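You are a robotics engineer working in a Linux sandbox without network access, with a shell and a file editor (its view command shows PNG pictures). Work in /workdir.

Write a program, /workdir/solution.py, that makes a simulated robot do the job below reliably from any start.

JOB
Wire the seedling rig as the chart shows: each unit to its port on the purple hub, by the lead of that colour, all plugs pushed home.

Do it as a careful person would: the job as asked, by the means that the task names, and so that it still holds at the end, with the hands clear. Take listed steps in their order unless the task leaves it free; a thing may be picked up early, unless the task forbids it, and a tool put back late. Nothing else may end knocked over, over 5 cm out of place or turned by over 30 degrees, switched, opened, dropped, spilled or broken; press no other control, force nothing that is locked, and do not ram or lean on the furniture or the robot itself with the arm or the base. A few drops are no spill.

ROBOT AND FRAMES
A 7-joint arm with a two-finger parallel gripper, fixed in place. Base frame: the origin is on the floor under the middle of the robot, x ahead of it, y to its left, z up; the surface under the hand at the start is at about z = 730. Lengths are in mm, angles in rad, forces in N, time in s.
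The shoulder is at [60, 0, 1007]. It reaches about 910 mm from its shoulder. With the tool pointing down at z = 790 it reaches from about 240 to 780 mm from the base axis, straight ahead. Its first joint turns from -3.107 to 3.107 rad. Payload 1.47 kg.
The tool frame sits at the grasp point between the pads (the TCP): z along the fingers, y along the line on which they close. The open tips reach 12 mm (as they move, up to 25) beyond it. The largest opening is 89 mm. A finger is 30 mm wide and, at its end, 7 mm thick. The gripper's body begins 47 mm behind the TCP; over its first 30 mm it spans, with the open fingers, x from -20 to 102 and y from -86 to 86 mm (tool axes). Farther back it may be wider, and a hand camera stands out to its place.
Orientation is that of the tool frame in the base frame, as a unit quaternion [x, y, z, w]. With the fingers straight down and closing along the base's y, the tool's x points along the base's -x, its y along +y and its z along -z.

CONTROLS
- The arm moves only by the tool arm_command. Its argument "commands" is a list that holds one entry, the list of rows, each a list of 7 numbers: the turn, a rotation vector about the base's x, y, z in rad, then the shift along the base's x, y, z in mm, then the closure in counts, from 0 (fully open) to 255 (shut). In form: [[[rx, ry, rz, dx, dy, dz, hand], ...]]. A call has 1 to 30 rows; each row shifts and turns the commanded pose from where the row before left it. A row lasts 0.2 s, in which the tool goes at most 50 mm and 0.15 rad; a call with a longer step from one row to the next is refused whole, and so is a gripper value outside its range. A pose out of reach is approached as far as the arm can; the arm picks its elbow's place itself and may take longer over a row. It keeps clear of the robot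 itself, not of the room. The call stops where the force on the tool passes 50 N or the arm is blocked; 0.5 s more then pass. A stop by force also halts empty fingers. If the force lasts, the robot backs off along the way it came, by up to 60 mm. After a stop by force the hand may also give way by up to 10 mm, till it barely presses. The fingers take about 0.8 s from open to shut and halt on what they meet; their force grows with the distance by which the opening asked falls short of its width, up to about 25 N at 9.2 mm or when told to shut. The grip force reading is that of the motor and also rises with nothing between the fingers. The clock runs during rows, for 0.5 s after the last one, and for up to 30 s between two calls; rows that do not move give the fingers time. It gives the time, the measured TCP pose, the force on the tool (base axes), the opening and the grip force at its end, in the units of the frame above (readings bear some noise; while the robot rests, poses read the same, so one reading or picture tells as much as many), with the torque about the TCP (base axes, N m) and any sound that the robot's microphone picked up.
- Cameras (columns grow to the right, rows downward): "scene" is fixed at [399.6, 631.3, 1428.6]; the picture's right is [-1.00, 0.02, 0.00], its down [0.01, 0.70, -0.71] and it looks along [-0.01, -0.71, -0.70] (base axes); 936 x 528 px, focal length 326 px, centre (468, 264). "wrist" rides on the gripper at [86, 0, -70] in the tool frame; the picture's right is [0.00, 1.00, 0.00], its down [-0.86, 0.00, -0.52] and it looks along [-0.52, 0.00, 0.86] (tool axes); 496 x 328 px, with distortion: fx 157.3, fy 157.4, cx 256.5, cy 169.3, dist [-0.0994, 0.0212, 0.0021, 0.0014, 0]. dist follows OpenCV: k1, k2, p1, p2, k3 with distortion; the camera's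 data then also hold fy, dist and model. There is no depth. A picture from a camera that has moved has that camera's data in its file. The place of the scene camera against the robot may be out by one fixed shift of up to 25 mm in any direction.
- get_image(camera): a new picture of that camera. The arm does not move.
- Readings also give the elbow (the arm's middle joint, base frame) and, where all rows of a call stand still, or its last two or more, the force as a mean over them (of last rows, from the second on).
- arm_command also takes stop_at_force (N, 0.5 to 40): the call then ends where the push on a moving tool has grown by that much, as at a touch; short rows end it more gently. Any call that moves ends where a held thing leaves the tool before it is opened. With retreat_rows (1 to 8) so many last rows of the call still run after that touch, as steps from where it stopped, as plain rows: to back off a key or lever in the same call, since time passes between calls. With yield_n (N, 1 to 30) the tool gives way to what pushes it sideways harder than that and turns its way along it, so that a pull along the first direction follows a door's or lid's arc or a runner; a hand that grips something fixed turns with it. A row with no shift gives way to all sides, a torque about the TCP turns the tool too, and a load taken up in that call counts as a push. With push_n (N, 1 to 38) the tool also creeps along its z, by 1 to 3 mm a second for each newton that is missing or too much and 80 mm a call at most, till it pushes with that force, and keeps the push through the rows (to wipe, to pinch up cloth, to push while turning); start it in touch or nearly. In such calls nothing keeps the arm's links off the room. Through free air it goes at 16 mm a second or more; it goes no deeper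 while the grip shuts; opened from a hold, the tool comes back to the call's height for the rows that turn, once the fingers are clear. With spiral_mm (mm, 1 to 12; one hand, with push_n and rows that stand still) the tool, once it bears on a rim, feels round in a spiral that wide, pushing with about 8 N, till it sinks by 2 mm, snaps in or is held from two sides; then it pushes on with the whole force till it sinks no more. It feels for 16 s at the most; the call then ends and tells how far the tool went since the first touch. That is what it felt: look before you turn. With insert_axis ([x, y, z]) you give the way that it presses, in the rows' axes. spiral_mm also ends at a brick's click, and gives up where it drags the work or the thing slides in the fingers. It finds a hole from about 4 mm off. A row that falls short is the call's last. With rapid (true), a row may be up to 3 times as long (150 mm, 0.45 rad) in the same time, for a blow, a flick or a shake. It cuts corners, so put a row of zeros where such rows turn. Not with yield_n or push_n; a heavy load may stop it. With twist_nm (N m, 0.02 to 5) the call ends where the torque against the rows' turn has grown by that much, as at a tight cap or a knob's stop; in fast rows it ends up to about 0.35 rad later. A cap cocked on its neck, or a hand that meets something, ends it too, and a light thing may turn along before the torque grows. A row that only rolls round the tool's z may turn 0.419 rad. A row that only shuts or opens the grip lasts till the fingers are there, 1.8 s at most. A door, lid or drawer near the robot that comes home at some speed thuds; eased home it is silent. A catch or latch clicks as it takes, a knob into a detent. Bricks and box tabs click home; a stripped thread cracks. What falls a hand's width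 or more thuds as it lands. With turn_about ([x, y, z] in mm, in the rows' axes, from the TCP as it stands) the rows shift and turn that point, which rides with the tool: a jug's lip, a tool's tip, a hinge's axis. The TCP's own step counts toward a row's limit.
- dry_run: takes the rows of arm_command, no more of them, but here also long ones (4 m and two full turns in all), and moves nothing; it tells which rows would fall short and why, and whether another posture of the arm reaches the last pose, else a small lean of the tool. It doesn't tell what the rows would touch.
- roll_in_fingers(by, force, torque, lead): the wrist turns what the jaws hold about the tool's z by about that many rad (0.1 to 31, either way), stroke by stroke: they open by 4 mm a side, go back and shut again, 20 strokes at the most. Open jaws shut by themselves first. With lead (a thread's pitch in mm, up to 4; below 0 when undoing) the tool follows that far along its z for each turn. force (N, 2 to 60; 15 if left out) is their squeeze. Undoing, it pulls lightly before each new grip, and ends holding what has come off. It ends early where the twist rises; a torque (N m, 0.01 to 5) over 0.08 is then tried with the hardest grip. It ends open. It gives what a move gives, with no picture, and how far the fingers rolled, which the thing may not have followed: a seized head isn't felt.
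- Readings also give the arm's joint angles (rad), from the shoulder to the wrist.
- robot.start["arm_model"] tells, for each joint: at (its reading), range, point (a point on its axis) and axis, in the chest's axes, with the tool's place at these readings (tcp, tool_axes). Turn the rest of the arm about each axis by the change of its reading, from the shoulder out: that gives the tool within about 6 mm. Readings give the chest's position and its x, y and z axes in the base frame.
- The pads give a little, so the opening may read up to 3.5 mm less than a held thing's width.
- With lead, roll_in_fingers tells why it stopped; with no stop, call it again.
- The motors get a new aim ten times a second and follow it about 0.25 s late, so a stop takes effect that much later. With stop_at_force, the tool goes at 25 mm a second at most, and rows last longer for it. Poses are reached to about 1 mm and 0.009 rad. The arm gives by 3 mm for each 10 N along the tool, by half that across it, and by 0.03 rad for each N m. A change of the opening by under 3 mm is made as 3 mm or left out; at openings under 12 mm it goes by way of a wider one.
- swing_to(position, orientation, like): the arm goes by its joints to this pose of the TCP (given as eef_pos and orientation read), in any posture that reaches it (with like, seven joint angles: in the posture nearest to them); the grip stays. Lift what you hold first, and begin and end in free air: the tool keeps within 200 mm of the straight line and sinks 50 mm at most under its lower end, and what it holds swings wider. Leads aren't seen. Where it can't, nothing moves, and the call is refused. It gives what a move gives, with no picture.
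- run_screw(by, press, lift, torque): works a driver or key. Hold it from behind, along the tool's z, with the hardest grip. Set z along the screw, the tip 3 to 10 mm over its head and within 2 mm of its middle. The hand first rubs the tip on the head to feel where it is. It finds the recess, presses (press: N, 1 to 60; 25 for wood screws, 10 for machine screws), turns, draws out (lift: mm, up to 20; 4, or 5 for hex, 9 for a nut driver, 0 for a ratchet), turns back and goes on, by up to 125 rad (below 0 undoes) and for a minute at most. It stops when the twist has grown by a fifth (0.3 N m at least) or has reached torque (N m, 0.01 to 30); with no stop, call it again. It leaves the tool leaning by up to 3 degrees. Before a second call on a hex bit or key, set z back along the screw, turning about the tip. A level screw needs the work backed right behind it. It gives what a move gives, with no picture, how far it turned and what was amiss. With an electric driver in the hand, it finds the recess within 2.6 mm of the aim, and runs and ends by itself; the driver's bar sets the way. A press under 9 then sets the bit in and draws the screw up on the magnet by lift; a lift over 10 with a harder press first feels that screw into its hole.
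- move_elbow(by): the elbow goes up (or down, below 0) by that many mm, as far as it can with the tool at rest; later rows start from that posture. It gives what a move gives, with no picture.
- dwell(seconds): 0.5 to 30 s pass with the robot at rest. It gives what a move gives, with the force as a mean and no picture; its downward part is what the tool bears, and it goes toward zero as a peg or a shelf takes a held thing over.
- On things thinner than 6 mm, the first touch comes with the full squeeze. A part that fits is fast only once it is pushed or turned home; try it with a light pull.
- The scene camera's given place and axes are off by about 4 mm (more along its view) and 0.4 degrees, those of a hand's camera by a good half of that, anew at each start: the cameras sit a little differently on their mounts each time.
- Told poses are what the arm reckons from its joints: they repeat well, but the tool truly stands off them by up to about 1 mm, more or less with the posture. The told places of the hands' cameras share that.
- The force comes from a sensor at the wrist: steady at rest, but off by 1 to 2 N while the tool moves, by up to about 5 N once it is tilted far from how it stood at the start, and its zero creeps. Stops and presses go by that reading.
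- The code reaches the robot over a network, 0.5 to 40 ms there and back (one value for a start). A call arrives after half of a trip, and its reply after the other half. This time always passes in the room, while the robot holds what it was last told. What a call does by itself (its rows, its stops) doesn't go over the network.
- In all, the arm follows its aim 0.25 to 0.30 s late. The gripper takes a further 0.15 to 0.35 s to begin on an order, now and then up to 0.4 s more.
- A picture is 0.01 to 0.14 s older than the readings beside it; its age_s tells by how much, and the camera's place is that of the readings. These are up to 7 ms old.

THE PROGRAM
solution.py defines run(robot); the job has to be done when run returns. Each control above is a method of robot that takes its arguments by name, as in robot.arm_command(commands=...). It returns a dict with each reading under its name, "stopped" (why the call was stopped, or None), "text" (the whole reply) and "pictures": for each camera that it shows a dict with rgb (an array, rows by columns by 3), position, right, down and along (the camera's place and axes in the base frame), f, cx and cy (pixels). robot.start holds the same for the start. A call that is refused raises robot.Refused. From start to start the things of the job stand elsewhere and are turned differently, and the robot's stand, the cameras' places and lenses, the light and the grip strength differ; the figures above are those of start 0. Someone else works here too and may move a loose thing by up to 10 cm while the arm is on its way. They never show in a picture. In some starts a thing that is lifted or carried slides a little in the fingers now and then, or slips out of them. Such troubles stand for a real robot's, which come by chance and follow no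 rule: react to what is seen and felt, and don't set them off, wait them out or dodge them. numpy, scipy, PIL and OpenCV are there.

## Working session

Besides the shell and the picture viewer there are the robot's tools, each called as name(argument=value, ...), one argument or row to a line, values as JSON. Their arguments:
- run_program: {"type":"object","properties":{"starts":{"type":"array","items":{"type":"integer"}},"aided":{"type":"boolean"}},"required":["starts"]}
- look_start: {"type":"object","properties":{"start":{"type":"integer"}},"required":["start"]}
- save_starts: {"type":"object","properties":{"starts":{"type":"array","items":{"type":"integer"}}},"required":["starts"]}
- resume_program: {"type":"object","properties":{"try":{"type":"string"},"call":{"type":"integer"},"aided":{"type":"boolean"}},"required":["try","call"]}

Start 0 reads:
clock: 0.0
eef_pos: [317.1, -305.5, 1087.3]
orientation: [0.0, 1.0, 0.0, 0.0]
ft_force: [0.0, 0.0, 0.0]
moment: [0.0, 0.0, 0.0]
grip_width: 88.8
grip_force: 0.1
joint angles: [-0.846, -0.267, -0.021, 1.972, -0.005, 1.435, 2.276]
elbow: [42.0, 19.2, 1303.1]
chest position: [-0.1, -0.1, 1007.2]
chest axes: [[1.0, 0.0, 0.0], [0.0, 1.0, 0.0], [0.0, 0.0, 1.0]]
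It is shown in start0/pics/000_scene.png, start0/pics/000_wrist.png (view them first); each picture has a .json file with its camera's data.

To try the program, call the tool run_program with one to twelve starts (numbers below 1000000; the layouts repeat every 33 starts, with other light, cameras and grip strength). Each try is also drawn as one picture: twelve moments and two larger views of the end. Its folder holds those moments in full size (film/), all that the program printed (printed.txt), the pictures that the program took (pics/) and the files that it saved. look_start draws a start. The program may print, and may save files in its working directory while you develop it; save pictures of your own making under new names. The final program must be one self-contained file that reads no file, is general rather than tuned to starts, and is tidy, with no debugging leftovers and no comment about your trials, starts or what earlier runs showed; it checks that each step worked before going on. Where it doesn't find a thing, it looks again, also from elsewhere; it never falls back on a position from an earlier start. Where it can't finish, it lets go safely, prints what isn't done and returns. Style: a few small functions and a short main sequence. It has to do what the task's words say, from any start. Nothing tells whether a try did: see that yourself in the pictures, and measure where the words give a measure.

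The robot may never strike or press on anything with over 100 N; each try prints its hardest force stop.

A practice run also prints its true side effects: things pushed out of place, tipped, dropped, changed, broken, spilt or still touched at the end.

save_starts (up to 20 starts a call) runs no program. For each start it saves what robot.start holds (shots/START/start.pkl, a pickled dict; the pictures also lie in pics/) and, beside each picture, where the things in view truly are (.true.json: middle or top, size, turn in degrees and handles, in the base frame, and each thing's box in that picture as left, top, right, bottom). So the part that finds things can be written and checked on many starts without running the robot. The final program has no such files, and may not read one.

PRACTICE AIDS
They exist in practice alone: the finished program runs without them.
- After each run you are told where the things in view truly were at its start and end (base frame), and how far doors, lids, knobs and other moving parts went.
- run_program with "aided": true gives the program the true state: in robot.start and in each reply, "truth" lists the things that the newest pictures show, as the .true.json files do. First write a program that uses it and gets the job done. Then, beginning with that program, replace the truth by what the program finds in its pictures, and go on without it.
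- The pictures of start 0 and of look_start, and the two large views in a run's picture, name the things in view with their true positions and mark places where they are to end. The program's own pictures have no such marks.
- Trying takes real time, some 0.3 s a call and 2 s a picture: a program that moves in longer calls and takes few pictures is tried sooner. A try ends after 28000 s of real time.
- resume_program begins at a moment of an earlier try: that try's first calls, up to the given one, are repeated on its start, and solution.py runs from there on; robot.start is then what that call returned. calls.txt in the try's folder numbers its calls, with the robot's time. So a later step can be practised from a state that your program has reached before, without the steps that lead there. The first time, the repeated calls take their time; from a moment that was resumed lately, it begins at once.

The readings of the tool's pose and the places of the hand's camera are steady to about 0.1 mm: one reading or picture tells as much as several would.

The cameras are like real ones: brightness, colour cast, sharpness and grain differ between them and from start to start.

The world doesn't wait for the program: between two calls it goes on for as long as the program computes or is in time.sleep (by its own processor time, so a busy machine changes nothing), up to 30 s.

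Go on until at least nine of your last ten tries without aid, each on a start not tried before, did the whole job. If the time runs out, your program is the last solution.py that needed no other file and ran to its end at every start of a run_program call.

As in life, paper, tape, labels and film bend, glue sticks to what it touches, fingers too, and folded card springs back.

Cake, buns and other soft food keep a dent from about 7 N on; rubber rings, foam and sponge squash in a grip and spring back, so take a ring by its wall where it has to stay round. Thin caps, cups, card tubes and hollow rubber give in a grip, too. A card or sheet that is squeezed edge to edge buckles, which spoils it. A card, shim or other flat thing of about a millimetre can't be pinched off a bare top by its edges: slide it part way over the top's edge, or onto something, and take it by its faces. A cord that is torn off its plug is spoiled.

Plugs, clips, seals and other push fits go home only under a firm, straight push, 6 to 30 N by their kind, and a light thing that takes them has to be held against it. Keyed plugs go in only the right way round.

```bash
cd /workdir; ls -laR . | head -50; cat start0/pics/*.json; nproc; python3 -c "import cv2, numpy, scipy; print(cv2.__version__, numpy.__version__, scipy.__version__)"
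```

```text
.:
total 16
drwxr-xr-x  4 agent agent 4096 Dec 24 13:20 .
drwxr-xr-x 22 root  root  4096 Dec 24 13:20 ..
drwxr-xr-x  2 agent agent 4096 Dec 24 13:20 pics
drwxr-xr-x  3 agent agent 4096 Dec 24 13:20 start0

./pics:
total 8
drwxr-xr-x 2 agent agent 4096 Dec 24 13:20 .
drwxr-xr-x 4 agent agent 4096 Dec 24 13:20 ..

./start0:
total 12
drwxr-xr-x 3 agent agent 4096 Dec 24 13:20 .
drwxr-xr-x 4 agent agent 4096 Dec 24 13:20 ..
drwxr-xr-x 2 agent agent 4096 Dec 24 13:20 pics

./start0/pics:
total 908
drwxr-xr-x 2 agent agent   4096 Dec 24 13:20 .
drwxr-xr-x 3 agent agent   4096 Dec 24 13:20 ..
-rw-r--r-- 1 agent agent    194 Jan  1  1970 000_scene.json
-rw-r--r-- 1 agent agent 643857 Jan  1  1970 000_scene.png
-rw-r--r-- 1 agent agent    270 Jan  1  1970 000_wrist.json
-rw-r--r-- 1 agent agent 263727 Jan  1  1970 000_wrist.png
{"position": [399.6, 631.3, 1428.6], "right": [-0.9998, 0.0209, 0.0], "down": [0.0147, 0.703, -0.711], "along": [-0.0148, -0.7109, -0.7032], "f": 326.1, "cx": 468.0, "cy": 264.0, "age_s": 0.088}{"position": [232.1, -305.8, 1156.7], "right": [0.0004, 1.0, 0.0005], "down": [0.8565, -0.0006, 0.516], "along": [0.516, 0.0002, -0.8565], "f": 157.3, "cx": 256.5, "cy": 169.3, "fy": 157.4, "dist": [-0.0994, 0.0212, 0.0021, 0.0014, 0], "model": "radial", "age_s": 0.025}2
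4.12.0 2.3.5 1.16.1
```

View /workdir/start0/pics/000_scene.png

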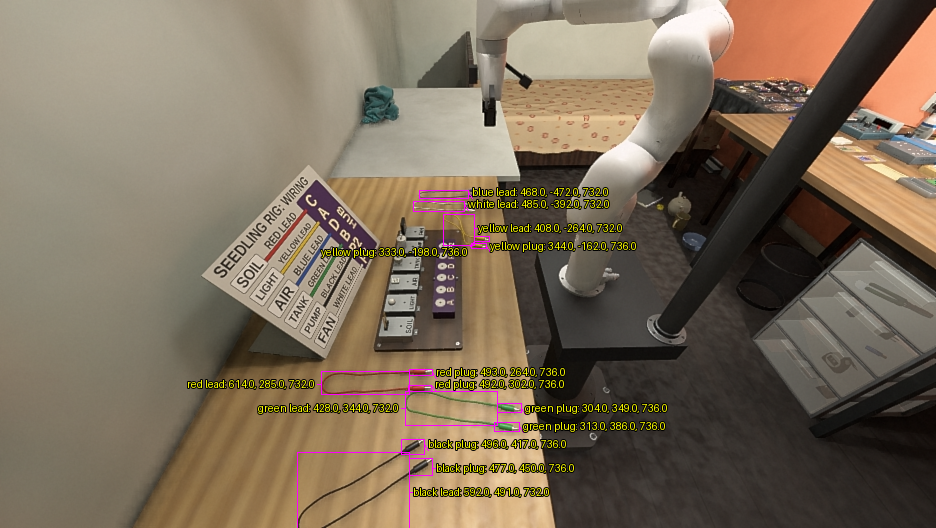

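View /workdir/start0/pics/000_wrist.png

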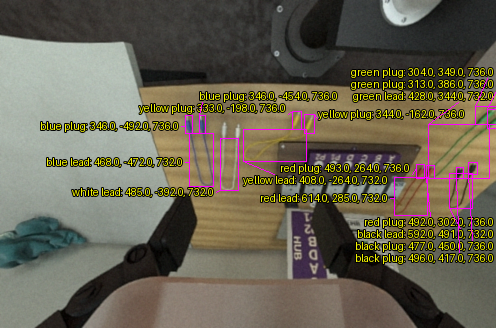

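save_starts(
  starts=[0,1,2,3,4,5,6,7,8,9,10,11,12,13,14,15,16,17,18,19],
)

```text
shots/0: start.pkl, pics/000_scene.true.json, pics/000_wrist.true.json
shots/1: start.pkl, pics/000_scene.true.json, pics/000_wrist.true.json
shots/2: start.pkl, pics/000_scene.true.json, pics/000_wrist.true.json
shots/3: start.pkl, pics/000_scene.true.json, pics/000_wrist.true.json
shots/4: start.pkl, pics/000_scene.true.json, pics/000_wrist.true.json
shots/5: start.pkl, pics/000_scene.true.json, pics/000_wrist.true.json
shots/6: start.pkl, pics/000_scene.true.json, pics/000_wrist.true.json
shots/7: start.pkl, pics/000_scene.true.json, pics/000_wrist.true.json
shots/8: start.pkl, pics/000_scene.true.json, pics/000_wrist.true.json
shots/9: start.pkl, pics/000_scene.true.json, pics/000_wrist.true.json
shots/10: start.pkl, pics/000_scene.true.json, pics/000_wrist.true.json
shots/11: start.pkl, pics/000_scene.true.json, pics/000_wrist.true.json
shots/12: start.pkl, pics/000_scene.true.json, pics/000_wrist.true.json
shots/13: start.pkl, pics/000_scene.true.json, pics/000_wrist.true.json
shots/14: start.pkl, pics/000_scene.true.json, pics/000_wrist.true.json
shots/15: start.pkl, pics/000_scene.true.json, pics/000_wrist.true.json
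shots/16: start.pkl, pics/000_scene.true.json, pics/000_wrist.true.json
shots/17: start.pkl, pics/000_scene.true.json, pics/000_wrist.true.json
shots/18: start.pkl, pics/000_scene.true.json, pics/000_wrist.true.json
shots/19: start.pkl, pics/000_scene.true.json, pics/000_wrist.true.json
```

look_start(
  start=1,
)

```text
clock: 0.0
eef_pos: [209.3, 484.1, 1003.3]
orientation: [0.0, 1.0, 0.0, 0.0]
ft_force: [0.0, 0.0, 0.0]
moment: [0.0, 0.0, 0.0]
grip_width: 88.9
grip_force: 0.0
joint angles: [1.265, 0.101, 0.007, 1.813, -0.002, 1.225, -1.869]
elbow: [83.9, 78.0, 1293.2]
chest position: [0.1, -0.0, 1007.1]
chest axes: [[1.0, 0.0, 0.0], [0.0, 1.0, 0.0], [0.0, 0.0, 1.0]]
pictures: runs/002_start1/pics/000_scene.png, runs/002_start1/pics/000_wrist.png
```

save_starts(
  starts=[20,21,22,23,24,25,26,27,28,29,30,31,32],
)

```text
shots/20: start.pkl, pics/000_scene.true.json, pics/000_wrist.true.json
shots/21: start.pkl, pics/000_scene.true.json, pics/000_wrist.true.json
shots/22: start.pkl, pics/000_scene.true.json, pics/000_wrist.true.json
shots/23: start.pkl, pics/000_scene.true.json, pics/000_wrist.true.json
shots/24: start.pkl, pics/000_scene.true.json, pics/000_wrist.true.json
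shots/25: start.pkl, pics/000_scene.true.json, pics/000_wrist.true.json
shots/26: start.pkl, pics/000_scene.true.json, pics/000_wrist.true.json
shots/27: start.pkl, pics/000_scene.true.json, pics/000_wrist.true.json
shots/28: start.pkl, pics/000_scene.true.json, pics/000_wrist.true.json
shots/29: start.pkl, pics/000_scene.true.json, pics/000_wrist.true.json
shots/30: start.pkl, pics/000_scene.true.json, pics/000_wrist.true.json
shots/31: start.pkl, pics/000_scene.true.json, pics/000_wrist.true.json
shots/32: start.pkl, pics/000_scene.true.json, pics/000_wrist.true.json
```

```bash
cd /workdir; ls shots/0 shots/0/pics; cat shots/0/pics/000_scene.true.json; echo; cat shots/0/pics/000_wrist.true.json; python3 -c "
import pickle
d=pickle.load(open('shots/0/start.pkl','rb'))
for k,v in d.items():
    if k!='pictures': print(k,v)
print({k:{kk:(vv if kk!='rgb' else vv.shape) for kk,vv in v.items()} for k,v in d['pictures'].items()})
"
```

```text
shots/0:
pics
start.pkl

shots/0/pics:
000_scene.json
000_scene.png
000_scene.true.json
000_wrist.json
000_wrist.png
000_wrist.true.json
{"time_s": 0.0, "things": [{"name": "red lead", "centre": [614.0, 285.0, 732.0], "corners": [[515.0, 303.0, 736.0], [516.0, 265.0, 736.0], [701.0, 272.0, 732.0], [699.0, 301.0, 732.0]], "top_z": 736.0, "box": [321, 371, 409, 394]}, {"name": "red plug", "centre": [492.0, 302.0, 736.0], "size": [12.0, 12.0, 50.0], "yaw": 91.0, "tilt": 90, "foot_top_z": [730.0, 742.0], "box": [408, 385, 431, 391]}, {"name": "red plug", "centre": [493.0, 264.0, 736.0], "size": [12.0, 12.0, 50.0], "yaw": 91.0, "tilt": 90, "foot_top_z": [730.0, 742.0], "box": [409, 369, 432, 375]}, {"name": "yellow lead", "centre": [408.0, -264.0, 732.0], "corners": [[366.0, -168.0, 736.0], [439.0, -341.0, 732.0], [459.0, -327.0, 732.0],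 [370.0, -169.0, 736.0]], "top_z": 736.0, "box": [443, 214, 474, 245]}, {"name": "yellow plug", "centre": [344.0, -162.0, 736.0], "size": [12.0, 12.0, 50.0], "yaw": 74.0, "tilt": 90, "foot_top_z": [730.0, 742.0], "box": [471, 243, 486, 248]}, {"name": "yellow plug", "centre": [333.0, -198.0, 736.0], "size": [12.0, 12.0, 50.0], "yaw": 74.0, "tilt": 90, "foot_top_z": [730.0, 742.0], "box": [474, 236, 489, 241]}, {"name": "blue lead", "centre": [468.0, -472.0, 732.0], "corners": [[369.0, -454.0, 736.0], [369.0, -492.0, 736.0], [553.0, -485.0, 732.0], [554.0, -457.0, 732.0]], "top_z": 736.0, "box": [419, 190, 468, 198]}, {"name": "blue plug", "centre": [346.0, -454.0, 736.0], "size": [12.0, 12.0, 50.0], "yaw": 91.0, "tilt": 90, "foot_top_z": [730.0, 742.0]}, {"name": "blue plug", "centre": [346.0, -492.0, 736.0], "size": [12.0, 12.0, 50.0], "yaw": 91.0, "tilt": 90, "foot_top_z": [730.0, 742.0]}, {"name": "green lead", "centre": [428.0, 344.0, 732.0], "corners": [[327.0, 344.0, 736.0], [509.0, 313.0, 732.0], [516.0, 341.0, 732.0], [335.0, 381.0, 736.0]], "top_z": 736.0, "box": [405, 391, 497, 425]}, {"name": "green plug", "centre": [313.0, 386.0, 736.0], "size": [12.0, 12.0, 50.0], "yaw": 77.0, "tilt": 90, "foot_top_z": [730.0, 742.0], "box": [494, 422, 519, 431]}, {"name": "green plug", "centre": [304.0, 349.0, 736.0], "size": [12.0, 12.0, 50.0], "yaw": 77.0, "tilt": 90, "foot_top_z": [730.0, 742.0], "box": [497, 403, 521, 412]}, {"name": "black lead", "centre": [592.0, 491.0, 732.0], "corners": [[496.0, 460.0, 736.0], [514.0, 427.0, 736.0], [674.0, 519.0, 732.0], [660.0, 545.0, 732.0]], "top_z": 736.0, "box": [297, 452, 409, 528]}, {"name": "black plug", "centre": [477.0, 450.0, 736.0], "size": [12.0, 12.0, 46.0], "yaw": 119.0, "tilt": 90, "foot_top_z": [730.0, 742.0], "box":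 [409, 458, 432, 475]}, {"name": "black plug", "centre": [496.0, 417.0, 736.0], "size": [12.0, 12.0, 46.0], "yaw": 119.0, "tilt": 90, "foot_top_z": [730.0, 742.0], "box": [401, 439, 424, 454]}, {"name": "white lead", "centre": [485.0, -392.0, 732.0], "corners": [[385.0, -397.0, 736.0], [568.0, -419.0, 732.0], [573.0, -390.0, 732.0], [390.0, -359.0, 736.0]], "top_z": 736.0, "box": [413, 201, 464, 211]}]}
{"time_s": 0.0, "things": [{"name": "red lead", "centre": [614.0, 285.0, 732.0], "corners": [[515.0, 303.0, 736.0], [516.0, 265.0, 736.0], [701.0, 272.0, 732.0], [699.0, 301.0, 732.0]], "top_z": 736.0, "box": [394, 177, 427, 215]}, {"name": "red plug", "centre": [492.0, 302.0, 736.0], "size": [12.0, 12.0, 50.0], "yaw": 91.0, "tilt": 90, "foot_top_z": [730.0, 742.0], "box": [426, 165, 434, 178]}, {"name": "red plug", "centre": [493.0, 264.0, 736.0], "size": [12.0, 12.0, 50.0], "yaw": 91.0, "tilt": 90, "foot_top_z": [730.0, 742.0], "box": [416, 164, 424, 178]}, {"name": "yellow lead", "centre": [408.0, -264.0, 732.0], "corners": [[366.0, -168.0, 736.0], [439.0, -341.0, 732.0], [459.0, -327.0, 732.0], [370.0, -169.0, 736.0]], "top_z": 736.0, "box": [243, 129, 306, 161]}, {"name": "yellow plug", "centre": [344.0, -162.0, 736.0], "size": [12.0, 12.0, 50.0], "yaw": 74.0, "tilt": 90, "foot_top_z": [730.0, 742.0], "box": [304, 114, 314, 133]}, {"name": "yellow plug", "centre": [333.0, -198.0, 736.0], "size": [12.0, 12.0, 50.0], "yaw": 74.0, "tilt": 90, "foot_top_z": [730.0, 742.0], "box": [292, 111, 301, 129]}, {"name": "blue lead", "centre": [468.0, -472.0, 732.0], "corners": [[369.0, -454.0, 736.0], [369.0, -492.0, 736.0], [553.0, -485.0, 732.0], [554.0, -457.0, 732.0]], "top_z": 736.0, "box": [189, 133, 213, 186]}, {"name": "blue plug", "centre": [346.0, -454.0, 736.0], "size":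 [12.0, 12.0, 50.0], "yaw": 91.0, "tilt": 90, "foot_top_z": [730.0, 742.0], "box": [199, 115, 205, 133]}, {"name": "blue plug", "centre": [346.0, -492.0, 736.0], "size": [12.0, 12.0, 50.0], "yaw": 91.0, "tilt": 90, "foot_top_z": [730.0, 742.0], "box": [185, 115, 192, 133]}, {"name": "green lead", "centre": [428.0, 344.0, 732.0], "corners": [[327.0, 344.0, 736.0], [509.0, 313.0, 732.0], [516.0, 341.0, 732.0], [335.0, 381.0, 736.0]], "top_z": 736.0, "box": [428, 124, 489, 178]}, {"name": "green plug", "centre": [313.0, 386.0, 736.0], "size": [12.0, 12.0, 50.0], "yaw": 77.0, "tilt": 90, "foot_top_z": [730.0, 742.0], "box": [487, 109, 513, 128]}, {"name": "green plug", "centre": [304.0, 349.0, 736.0], "size": [12.0, 12.0, 50.0], "yaw": 77.0, "tilt": 90, "foot_top_z": [730.0, 742.0], "box": [475, 106, 499, 124]}, {"name": "black lead", "centre": [592.0, 491.0, 732.0], "corners": [[496.0, 460.0, 736.0], [514.0, 427.0, 736.0], [674.0, 519.0, 732.0], [660.0, 545.0, 732.0]], "top_z": 736.0, "box": [449, 173, 472, 208]}, {"name": "black plug", "centre": [477.0, 450.0, 736.0], "size": [12.0, 12.0, 46.0], "yaw": 119.0, "tilt": 90, "foot_top_z": [730.0, 742.0], "box": [468, 162, 477, 174]}, {"name": "black plug", "centre": [496.0, 417.0, 736.0], "size": [12.0, 12.0, 46.0], "yaw": 119.0, "tilt": 90, "foot_top_z": [730.0, 742.0], "box": [456, 167, 463, 178]}, {"name": "white lead", "centre": [485.0, -392.0, 732.0], "corners": [[385.0, -397.0, 736.0], [568.0, -419.0, 732.0], [573.0, -390.0, 732.0], [390.0, -359.0, 736.0]], "top_z": 736.0, "box": [220, 138, 238, 190]}]}stopped None
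text clock: 0.0
eef_pos: [317.1, -305.5, 1087.3]
orientation: [0.0, 1.0, 0.0, 0.0]
ft_force: [0.0, 0.0, 0.0]
moment: [0.0, 0.0, 0.0]
grip_width: 88.8
grip_force: 0.1
joint angles: [-0.846, -0.267, -0.021, 1.972, -0.005, 1.435, 2.276]
elbow: [42.0, 19.2, 1303.1]
chest position: [-0.1, -0.1, 1007.2]
chest axes: [[1.0, 0.0, 0.0], [0.0, 1.0, 0.0], [0.0, 0.0, 1.0]]
clock 0.0
eef_pos [317.1, -305.5, 1087.3]
orientation [0.0, 1.0, 0.0, 0.0]
ft_force [0.0, 0.0, 0.0]
moment [0.0, 0.0, 0.0]
grip_width 88.8
grip_force 0.1
joint angles [-0.846, -0.267, -0.021, 1.972, -0.005, 1.435, 2.276]
elbow [42.0, 19.2, 1303.1]
chest position [-0.1, -0.1, 1007.2]
chest axes [[1.0, 0.0, 0.0], [0.0, 1.0, 0.0], [0.0, 0.0, 1.0]]
arm_model {'at': [-0.84736, -0.26651, -0.02059, 1.97257, -0.00524, 1.43518, 2.27539], 'range': [[-3.05433, 3.05433], [-2.02458, 2.05949], [-3.05433, 3.05433], [-0.05236, 3.15905], [-3.05433, 3.05433], [-1.65806, 3.10669], [-3.05433, 3.05433]], 'point': [[60.0, 0.0, 0.0], [60.0, 0.0, 0.0], [8.9, 57.8, 282.7], [41.6, 19.2, 296.5], [267.8, -247.7, 327.1], [267.8, -247.7, 327.1], [317.1, -305.6, 230.1]], 'axis': [[0.0, 0.0, 1.0], [0.7495, 0.662, 0.0], [-0.1744, 0.1974, 0.9647], [0.7625, 0.647, 0.0054], [0.6416, -0.755, -0.1349], [0.762, 0.6476, 0.0002], [0.0004, -0.0001, -1.0]], 'slides': [False, False, False, False, False, False, False], 'tcp': [317.1, -305.6, 80.3], 'tool_axes': [[-1.0, 0.0003, -0.0004], [0.0003, 1.0, -0.0001], [0.0004, -0.0001, -1.0]]}
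{'scene': {'position': array([ 399.6,  631.3, 1428.6]), 'right': array([-0.9998,  0.0209,  0.    ]), 'down': array([ 0.0147,  0.703 , -0.711 ]), 'along': array([-0.0148, -0.7109, -0.7032]), 'f': 326.1, 'cx': 468.0, 'cy': 264.0, 'age_s': 0.088, 'rgb': (528, 936, 3)}, 'wrist': {'position': array([ 232.1, -305.8, 1156.7]), 'right': array([4.e-04, 1.e+00, 5.e-04]), 'down': array([ 8.565e-01, -6.000e-04,  5.160e-01]), 'along': array([ 5.160e-01,  2.000e-04, -8.565e-01]), 'f': 157.3, 'cx': 256.5, 'cy': 169.3, 'fy': 157.4, 'dist': array([-0.0994,  0.0212,  0.0021,  0.0014,  0.    ]), 'model': 'radial', 'age_s': 0.025, 'rgb': (328, 496, 3)}}
```

View /workdir/runs/002_start1/pics/000_scene.png

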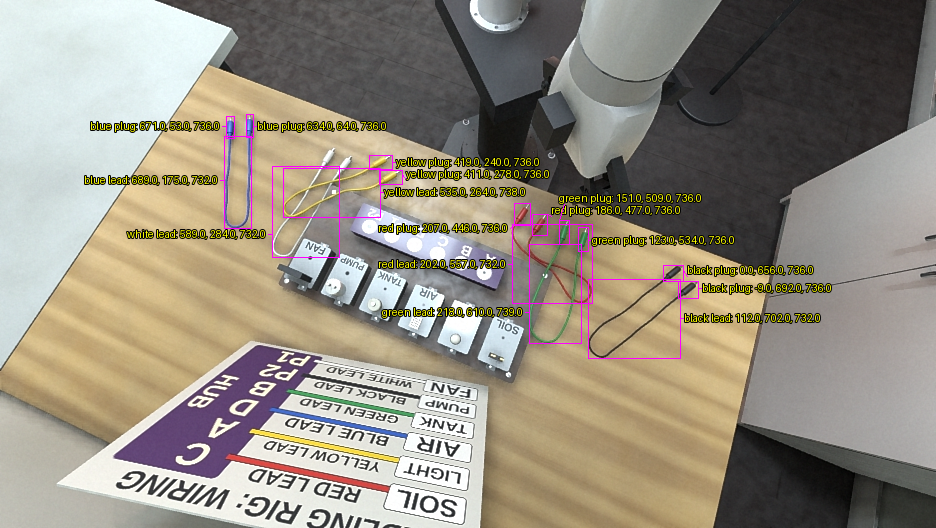

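```bash
cd /workdir; mkdir -p v; python3 -c "
from PIL import Image, ImageDraw
import numpy as np
for g in range(0,33,6):
    im=Image.new('RGB',(936*2,528*3))
    for i in range(6):
        s=g+i
        if s>32: break
        a=Image.open(f'shots/{s}/pics/000_scene.png').convert('RGB'); ImageDraw.Draw(a).text((5,5),str(s),fill=(255,0,0),font_size=30)
        im.paste(a,((i%2)*936,(i//2)*528))
    im.save(f'v/scenes{g}.png')
"
```

```text
(no output)
```

View /workdir/v/scenes0.png

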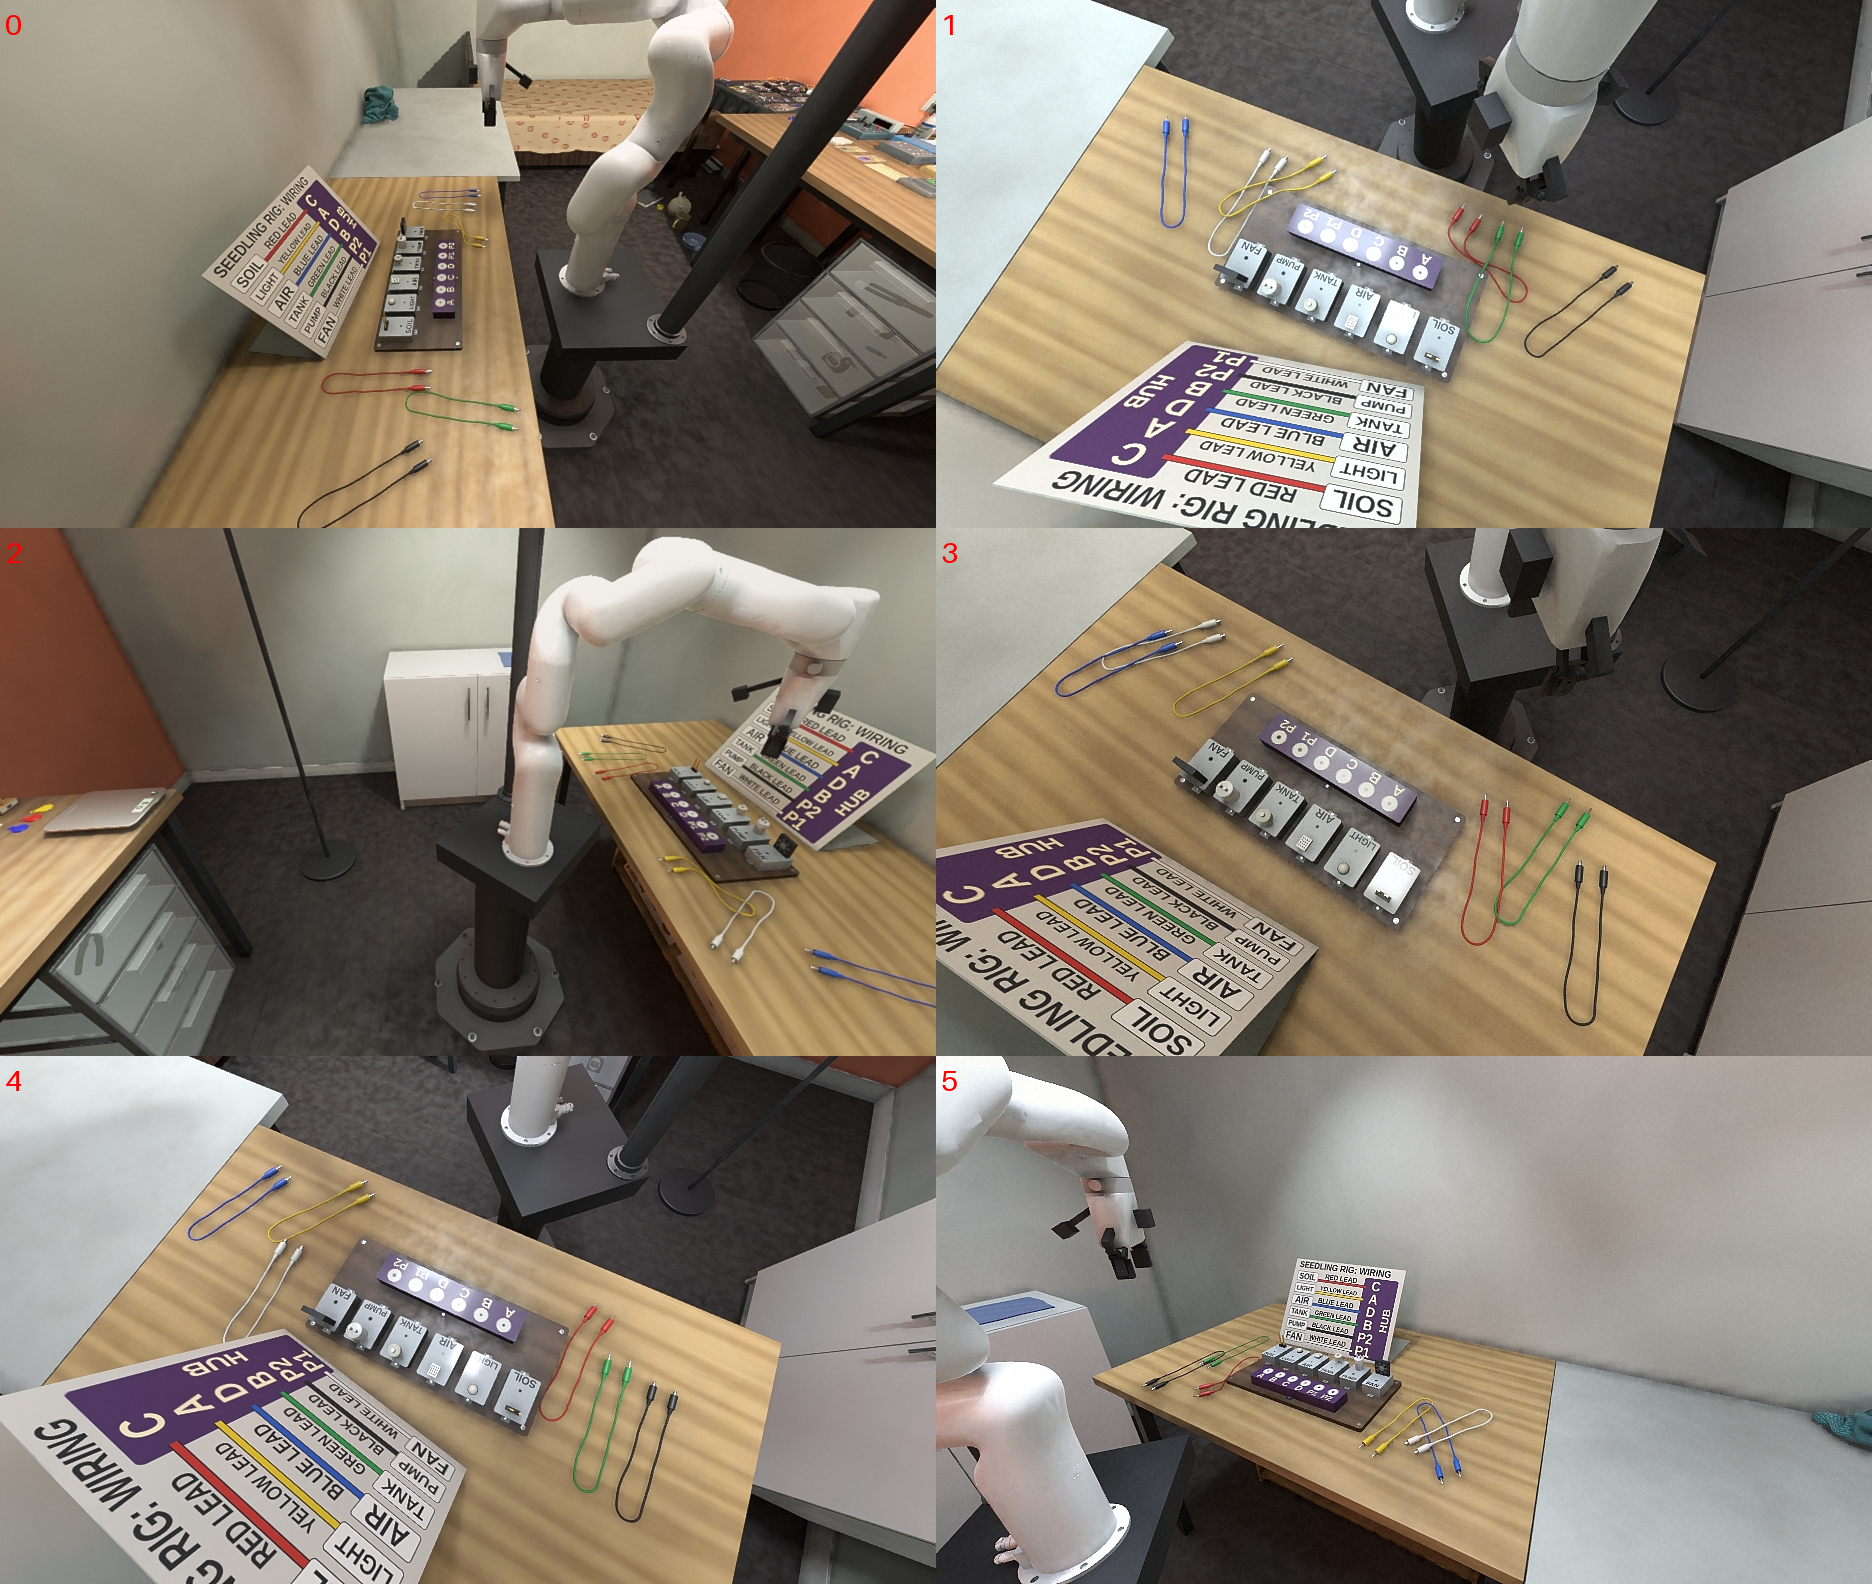

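View /workdir/v/scenes6.png

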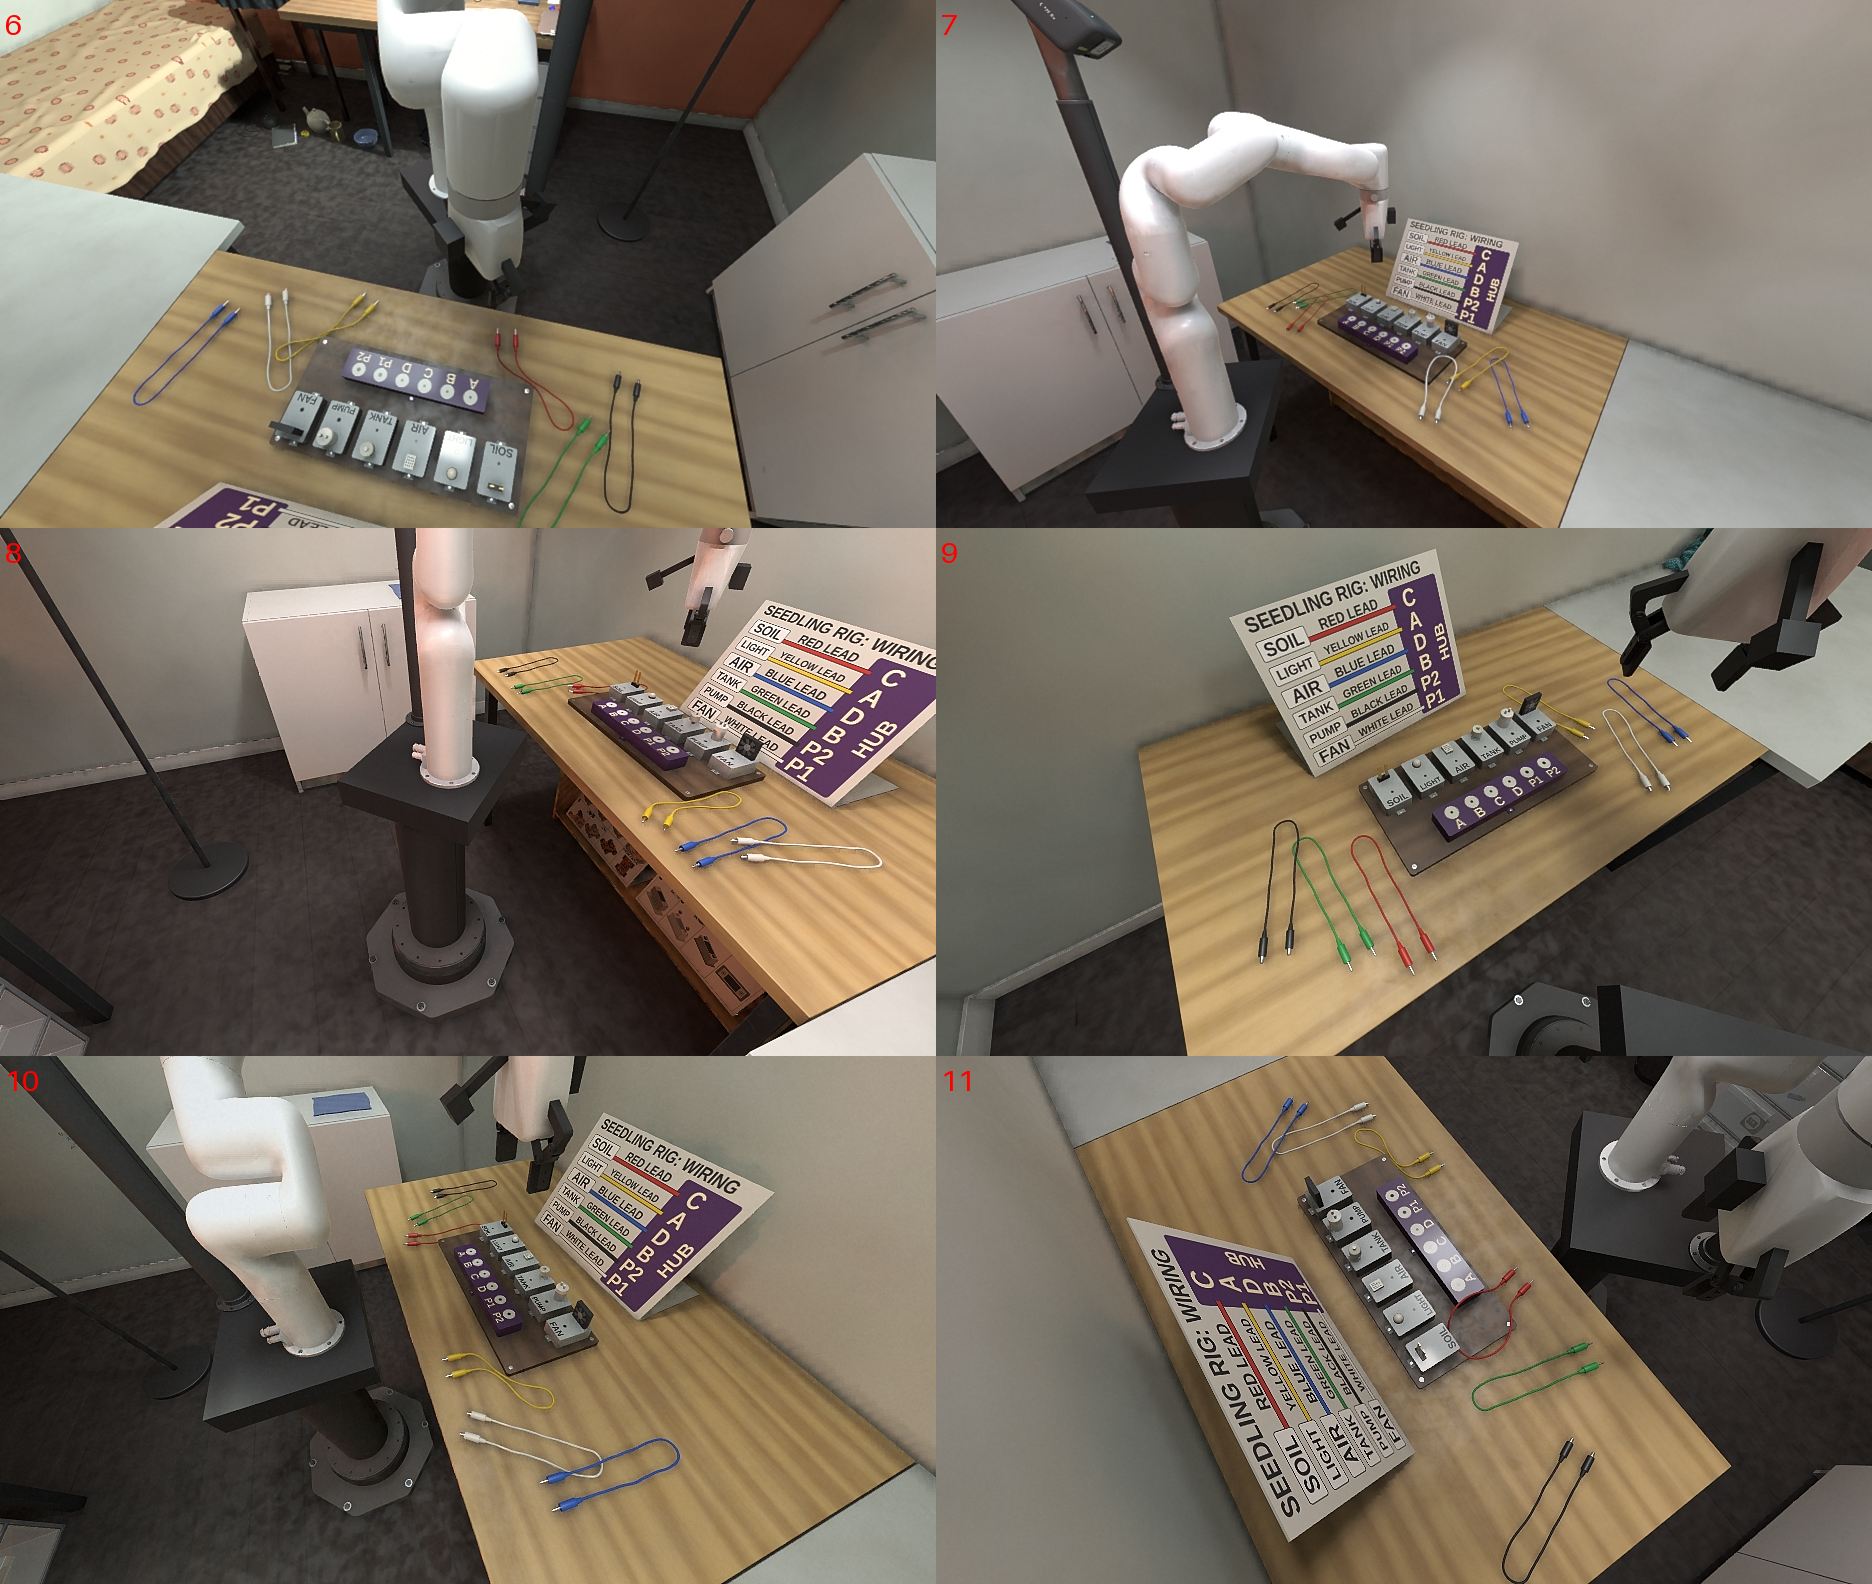

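```bash
cd /workdir; cat > v/ortho.py <<'E'
import pickle, json, numpy as np, cv2
def proj(c,P):
    d=P-np.array(c['position']); z=d@np.array(c['along']); x=d@np.array(c['right'])/z; y=d@np.array(c['down'])/z
    if 'dist' in c:
        k1,k2,p1,p2,k3=c['dist']; r=x*x+y*y; g=1+k1*r+k2*r*r+k3*r**3
        x,y=x*g+2*p1*x*y+p2*(r+2*x*x), y*g+p1*(r+2*y*y)+2*p2*x*y
    u=c['f']*x+c['cx']; v=c.get('fy',c['f'])*y+c['cy']
    u=np.where(z>0,u,-1e4)
    return u,v
if __name__=='__main__':
    for s in range(33):
        d=pickle.load(open(f'shots/{s}/start.pkl','rb'))
        c=d['pictures']['scene']; w=d['pictures']['wrist']
        t={}
        for cam in ('scene','wrist'):
            for th in json.load(open(f'shots/{s}/pics/000_{cam}.true.json'))['things']:
                t[(th['name'],tuple(th['centre']))]=th
        pl=[v for v in t.values() if 'plug' in v['name']]
        r=[np.hypot(v['centre'][0]-60,v['centre'][1]) for v in pl]
        print(s,d['eef_pos'],np.round(d['orientation'],2),'sh',d['chest position'],d['arm_model']['point'][0],'f',c['f'],c['rgb'].shape,w['f'],w['rgb'].shape,len(pl),int(min(r)),int(max(r)),sorted({v['centre'][2] for v in pl}),sorted({v['tilt'] for v in pl}),{v['name'] for v in t.values() if 'plug' not in v['name'] and 'lead' not in v['name']})
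E
python3 v/ortho.py
```

```text
0 [317.1, -305.5, 1087.3] [0. 1. 0. 0.] sh [-0.1, -0.1, 1007.2] [60.0, 0.0, 0.0] f 326.1 (528, 936, 3) 157.3 (328, 496, 3) 10 326 613 [736.0] [90] set()
1 [209.3, 484.1, 1003.3] [0. 1. 0. 0.] sh [0.1, -0.0, 1007.1] [60.0, 0.0, 0.0] f 378.0 (528, 936, 3) 157.3 (328, 496, 3) 10 431 695 [736.0] [90] set()
2 [433.8, 311.1, 1039.6] [0. 1. 0. 0.] sh [0.1, -0.0, 1007.0] [60.0, 0.0, 0.0] f 383.1 (528, 936, 3) 157.3 (328, 496, 3) 10 344 717 [736.0] [90] set()
3 [192.6, 396.5, 1070.6] [0. 1. 0. 0.] sh [-0.1, -0.2, 1007.0] [60.0, 0.0, 0.0] f 429.6 (528, 936, 3) 157.3 (328, 496, 3) 10 448 659 [736.0] [88, 89, 90] set()
4 [487.2, -14.7, 1023.4] [ 0.  1. -0.  0.] sh [-0.1, 0.1, 1006.9] [60.0, 0.0, 0.0] f 283.1 (528, 936, 3) 157.3 (328, 496, 3) 10 404 647 [736.0] [90] set()
5 [101.8, 371.8, 1082.1] [0. 1. 0. 0.] sh [0.1, 0.1, 1007.1] [60.0, 0.0, 0.0] f 333.0 (528, 936, 3) 157.3 (328, 496, 3) 10 394 623 [736.0] [88, 90] set()
6 [251.9, 434.2, 1018.2] [ 0.  1.  0. -0.] sh [0.1, 0.0, 1007.0] [60.0, 0.0, 0.0] f 337.4 (528, 936, 3) 157.3 (328, 496, 3) 10 420 718 [736.0] [90] set()
7 [441.8, 299.5, 1024.9] [0. 1. 0. 0.] sh [0.2, -0.0, 1007.1] [60.0, 0.0, 0.0] f 359.6 (528, 936, 3) 157.3 (328, 496, 3) 10 385 705 [736.0] [90] set()
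8 [445.3, 295.1, 996.0] [0. 1. 0. 0.] sh [-0.0, -0.0, 1007.0] [60.0, 0.0, 0.0] f 412.3 (528, 936, 3) 157.3 (328, 496, 3) 10 398 561 [736.0] [90] set()
9 [449.2, 288.9, 1039.8] [0. 1. 0. 0.] sh [0.1, 0.0, 1007.0] [60.0, 0.0, 0.0] f 316.5 (528, 936, 3) 157.3 (328, 496, 3) 10 494 726 [736.0] [90] set()
10 [452.1, -100.9, 1063.4] [-0.  1.  0.  0.] sh [0.1, -0.1, 1007.0] [60.0, 0.0, 0.0] f 302.6 (528, 936, 3) 157.3 (328, 496, 3) 10 302 632 [736.0] [89, 90] set()
11 [125.0, 381.5, 1039.0] [0. 1. 0. 0.] sh [0.0, -0.1, 1007.1] [60.0, 0.0, 0.0] f 400.1 (528, 936, 3) 157.3 (328, 496, 3) 10 361 740 [736.0] [89, 90] set()
12 [220.3, 406.1, 1074.9] [ 0.  1. -0.  0.] sh [0.1, -0.0, 1006.9] [60.0, 0.0, 0.0] f 320.7 (528, 936, 3) 157.3 (328, 496, 3) 10 345 610 [736.0] [90] set()
13 [459.4, -53.7, 989.9] [-0.  1.  0. -0.] sh [0.1, 0.0, 1006.9] [60.0, 0.0, 0.0] f 283.1 (528, 936, 3) 157.3 (328, 496, 3) 10 341 642 [736.0] [90] set()
14 [221.1, -432.8, 1083.6] [-0.  1.  0.  0.] sh [-0.1, 0.0, 1007.0] [60.0, 0.0, 0.0] f 288.2 (528, 936, 3) 157.3 (328, 496, 3) 10 255 689 [736.0] [90] set()
15 [268.3, 306.4, 992.8] [0. 1. 0. 0.] sh [0.0, -0.1, 1007.1] [60.0, 0.0, 0.0] f 344.4 (528, 936, 3) 157.3 (328, 496, 3) 10 357 576 [736.0] [90] set()
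16 [412.6, 2.1, 1033.9] [0. 1. 0. 0.] sh [-0.1, -0.0, 1007.0] [60.0, 0.0, 0.0] f 283.1 (528, 936, 3) 157.3 (328, 496, 3) 10 435 632 [736.0] [90] set()
17 [423.2, 325.9, 1019.1] [0. 1. 0. 0.] sh [-0.0, -0.2, 1006.7] [60.0, 0.0, 0.0] f 401.7 (528, 936, 3) 157.3 (328, 496, 3) 10 296 635 [736.0] [89, 90] set()
18 [450.8, -107.0, 1053.1] [-0.  1.  0.  0.] sh [-0.1, 0.2, 1007.1] [60.0, 0.0, 0.0] f 421.1 (528, 936, 3) 157.3 (328, 496, 3) 10 269 646 [736.0] [89, 90] set()
19 [122.7, 436.6, 1084.5] [0. 1. 0. 0.] sh [0.0, -0.1, 1007.0] [60.0, 0.0, 0.0] f 409.1 (528, 936, 3) 157.3 (328, 496, 3) 10 370 658 [736.0] [90] set()
20 [209.7, 413.6, 1088.8] [0. 1. 0. 0.] sh [0.0, -0.0, 1007.1] [60.0, 0.0, 0.0] f 283.1 (528, 936, 3) 157.3 (328, 496, 3) 10 380 674 [736.0] [90] set()
21 [388.5, 78.5, 1066.6] [0. 1. 0. 0.] sh [-0.0, -0.2, 1006.9] [60.0, 0.0, 0.0] f 283.1 (528, 936, 3) 157.3 (328, 496, 3) 10 350 636 [736.0] [90] set()
22 [439.8, 212.2, 1009.6] [-0.  1. -0.  0.] sh [-0.1, -0.2, 1007.2] [60.0, 0.0, 0.0] f 291.1 (528, 936, 3) 157.3 (328, 496, 3) 10 486 673 [736.0] [89, 90] set()
23 [346.1, 152.7, 1039.7] [-0.  1. -0.  0.] sh [0.1, 0.1, 1007.0] [60.0, 0.0, 0.0] f 331.0 (528, 936, 3) 157.3 (328, 496, 3) 10 303 657 [736.0] [90] set()
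24 [415.7, -17.7, 1056.0] [0. 1. 0. 0.] sh [-0.1, 0.1, 1007.2] [60.0, 0.0, 0.0] f 354.0 (528, 936, 3) 157.3 (328, 496, 3) 10 436 679 [736.0] [87, 90] set()
25 [401.0, -288.3, 1051.4] [0. 1. 0. 0.] sh [-0.1, -0.1, 1006.9] [60.0, 0.0, 0.0] f 364.2 (528, 936, 3) 157.3 (328, 496, 3) 10 270 686 [736.0] [88, 90] set()
26 [454.2, 90.2, 993.3] [0. 1. 0. 0.] sh [0.1, -0.1, 1007.1] [60.0, 0.0, 0.0] f 283.1 (528, 936, 3) 157.3 (328, 496, 3) 10 345 639 [736.0] [90] set()
27 [443.3, 133.2, 1023.2] [0. 1. 0. 0.] sh [0.2, 0.2, 1007.0] [60.0, 0.0, 0.0] f 348.3 (528, 936, 3) 157.3 (328, 496, 3) 10 360 649 [736.0] [90] set()
28 [391.5, 8.1, 1045.3] [0. 1. 0. 0.] sh [-0.0, 0.0, 1007.0] [60.0, 0.0, 0.0] f 325.2 (528, 936, 3) 157.3 (328, 496, 3) 10 347 709 [736.0] [90] set()
29 [253.4, 252.7, 996.7] [-0.  1.  0.  0.] sh [-0.0, 0.1, 1007.1] [60.0, 0.0, 0.0] f 381.9 (528, 936, 3) 157.3 (328, 496, 3) 10 369 669 [736.0] [90] set()
30 [450.8, 52.1, 1001.2] [0. 1. 0. 0.] sh [-0.0, -0.0, 1007.0] [60.0, 0.0, 0.0] f 300.5 (528, 936, 3) 157.3 (328, 496, 3) 10 413 699 [736.0] [88, 90] set()
31 [405.4, 187.1, 1063.6] [0. 1. 0. 0.] sh [0.1, 0.1, 1007.1] [60.0, 0.0, 0.0] f 287.4 (528, 936, 3) 157.3 (328, 496, 3) 10 372 663 [736.0] [90] set()
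32 [310.2, -415.4, 1063.9] [0. 1. 0. 0.] sh [0.0, 0.2, 1006.9] [60.0, 0.0, 0.0] f 421.6 (528, 936, 3) 157.3 (328, 496, 3) 10 301 617 [736.0] [90] set()
```

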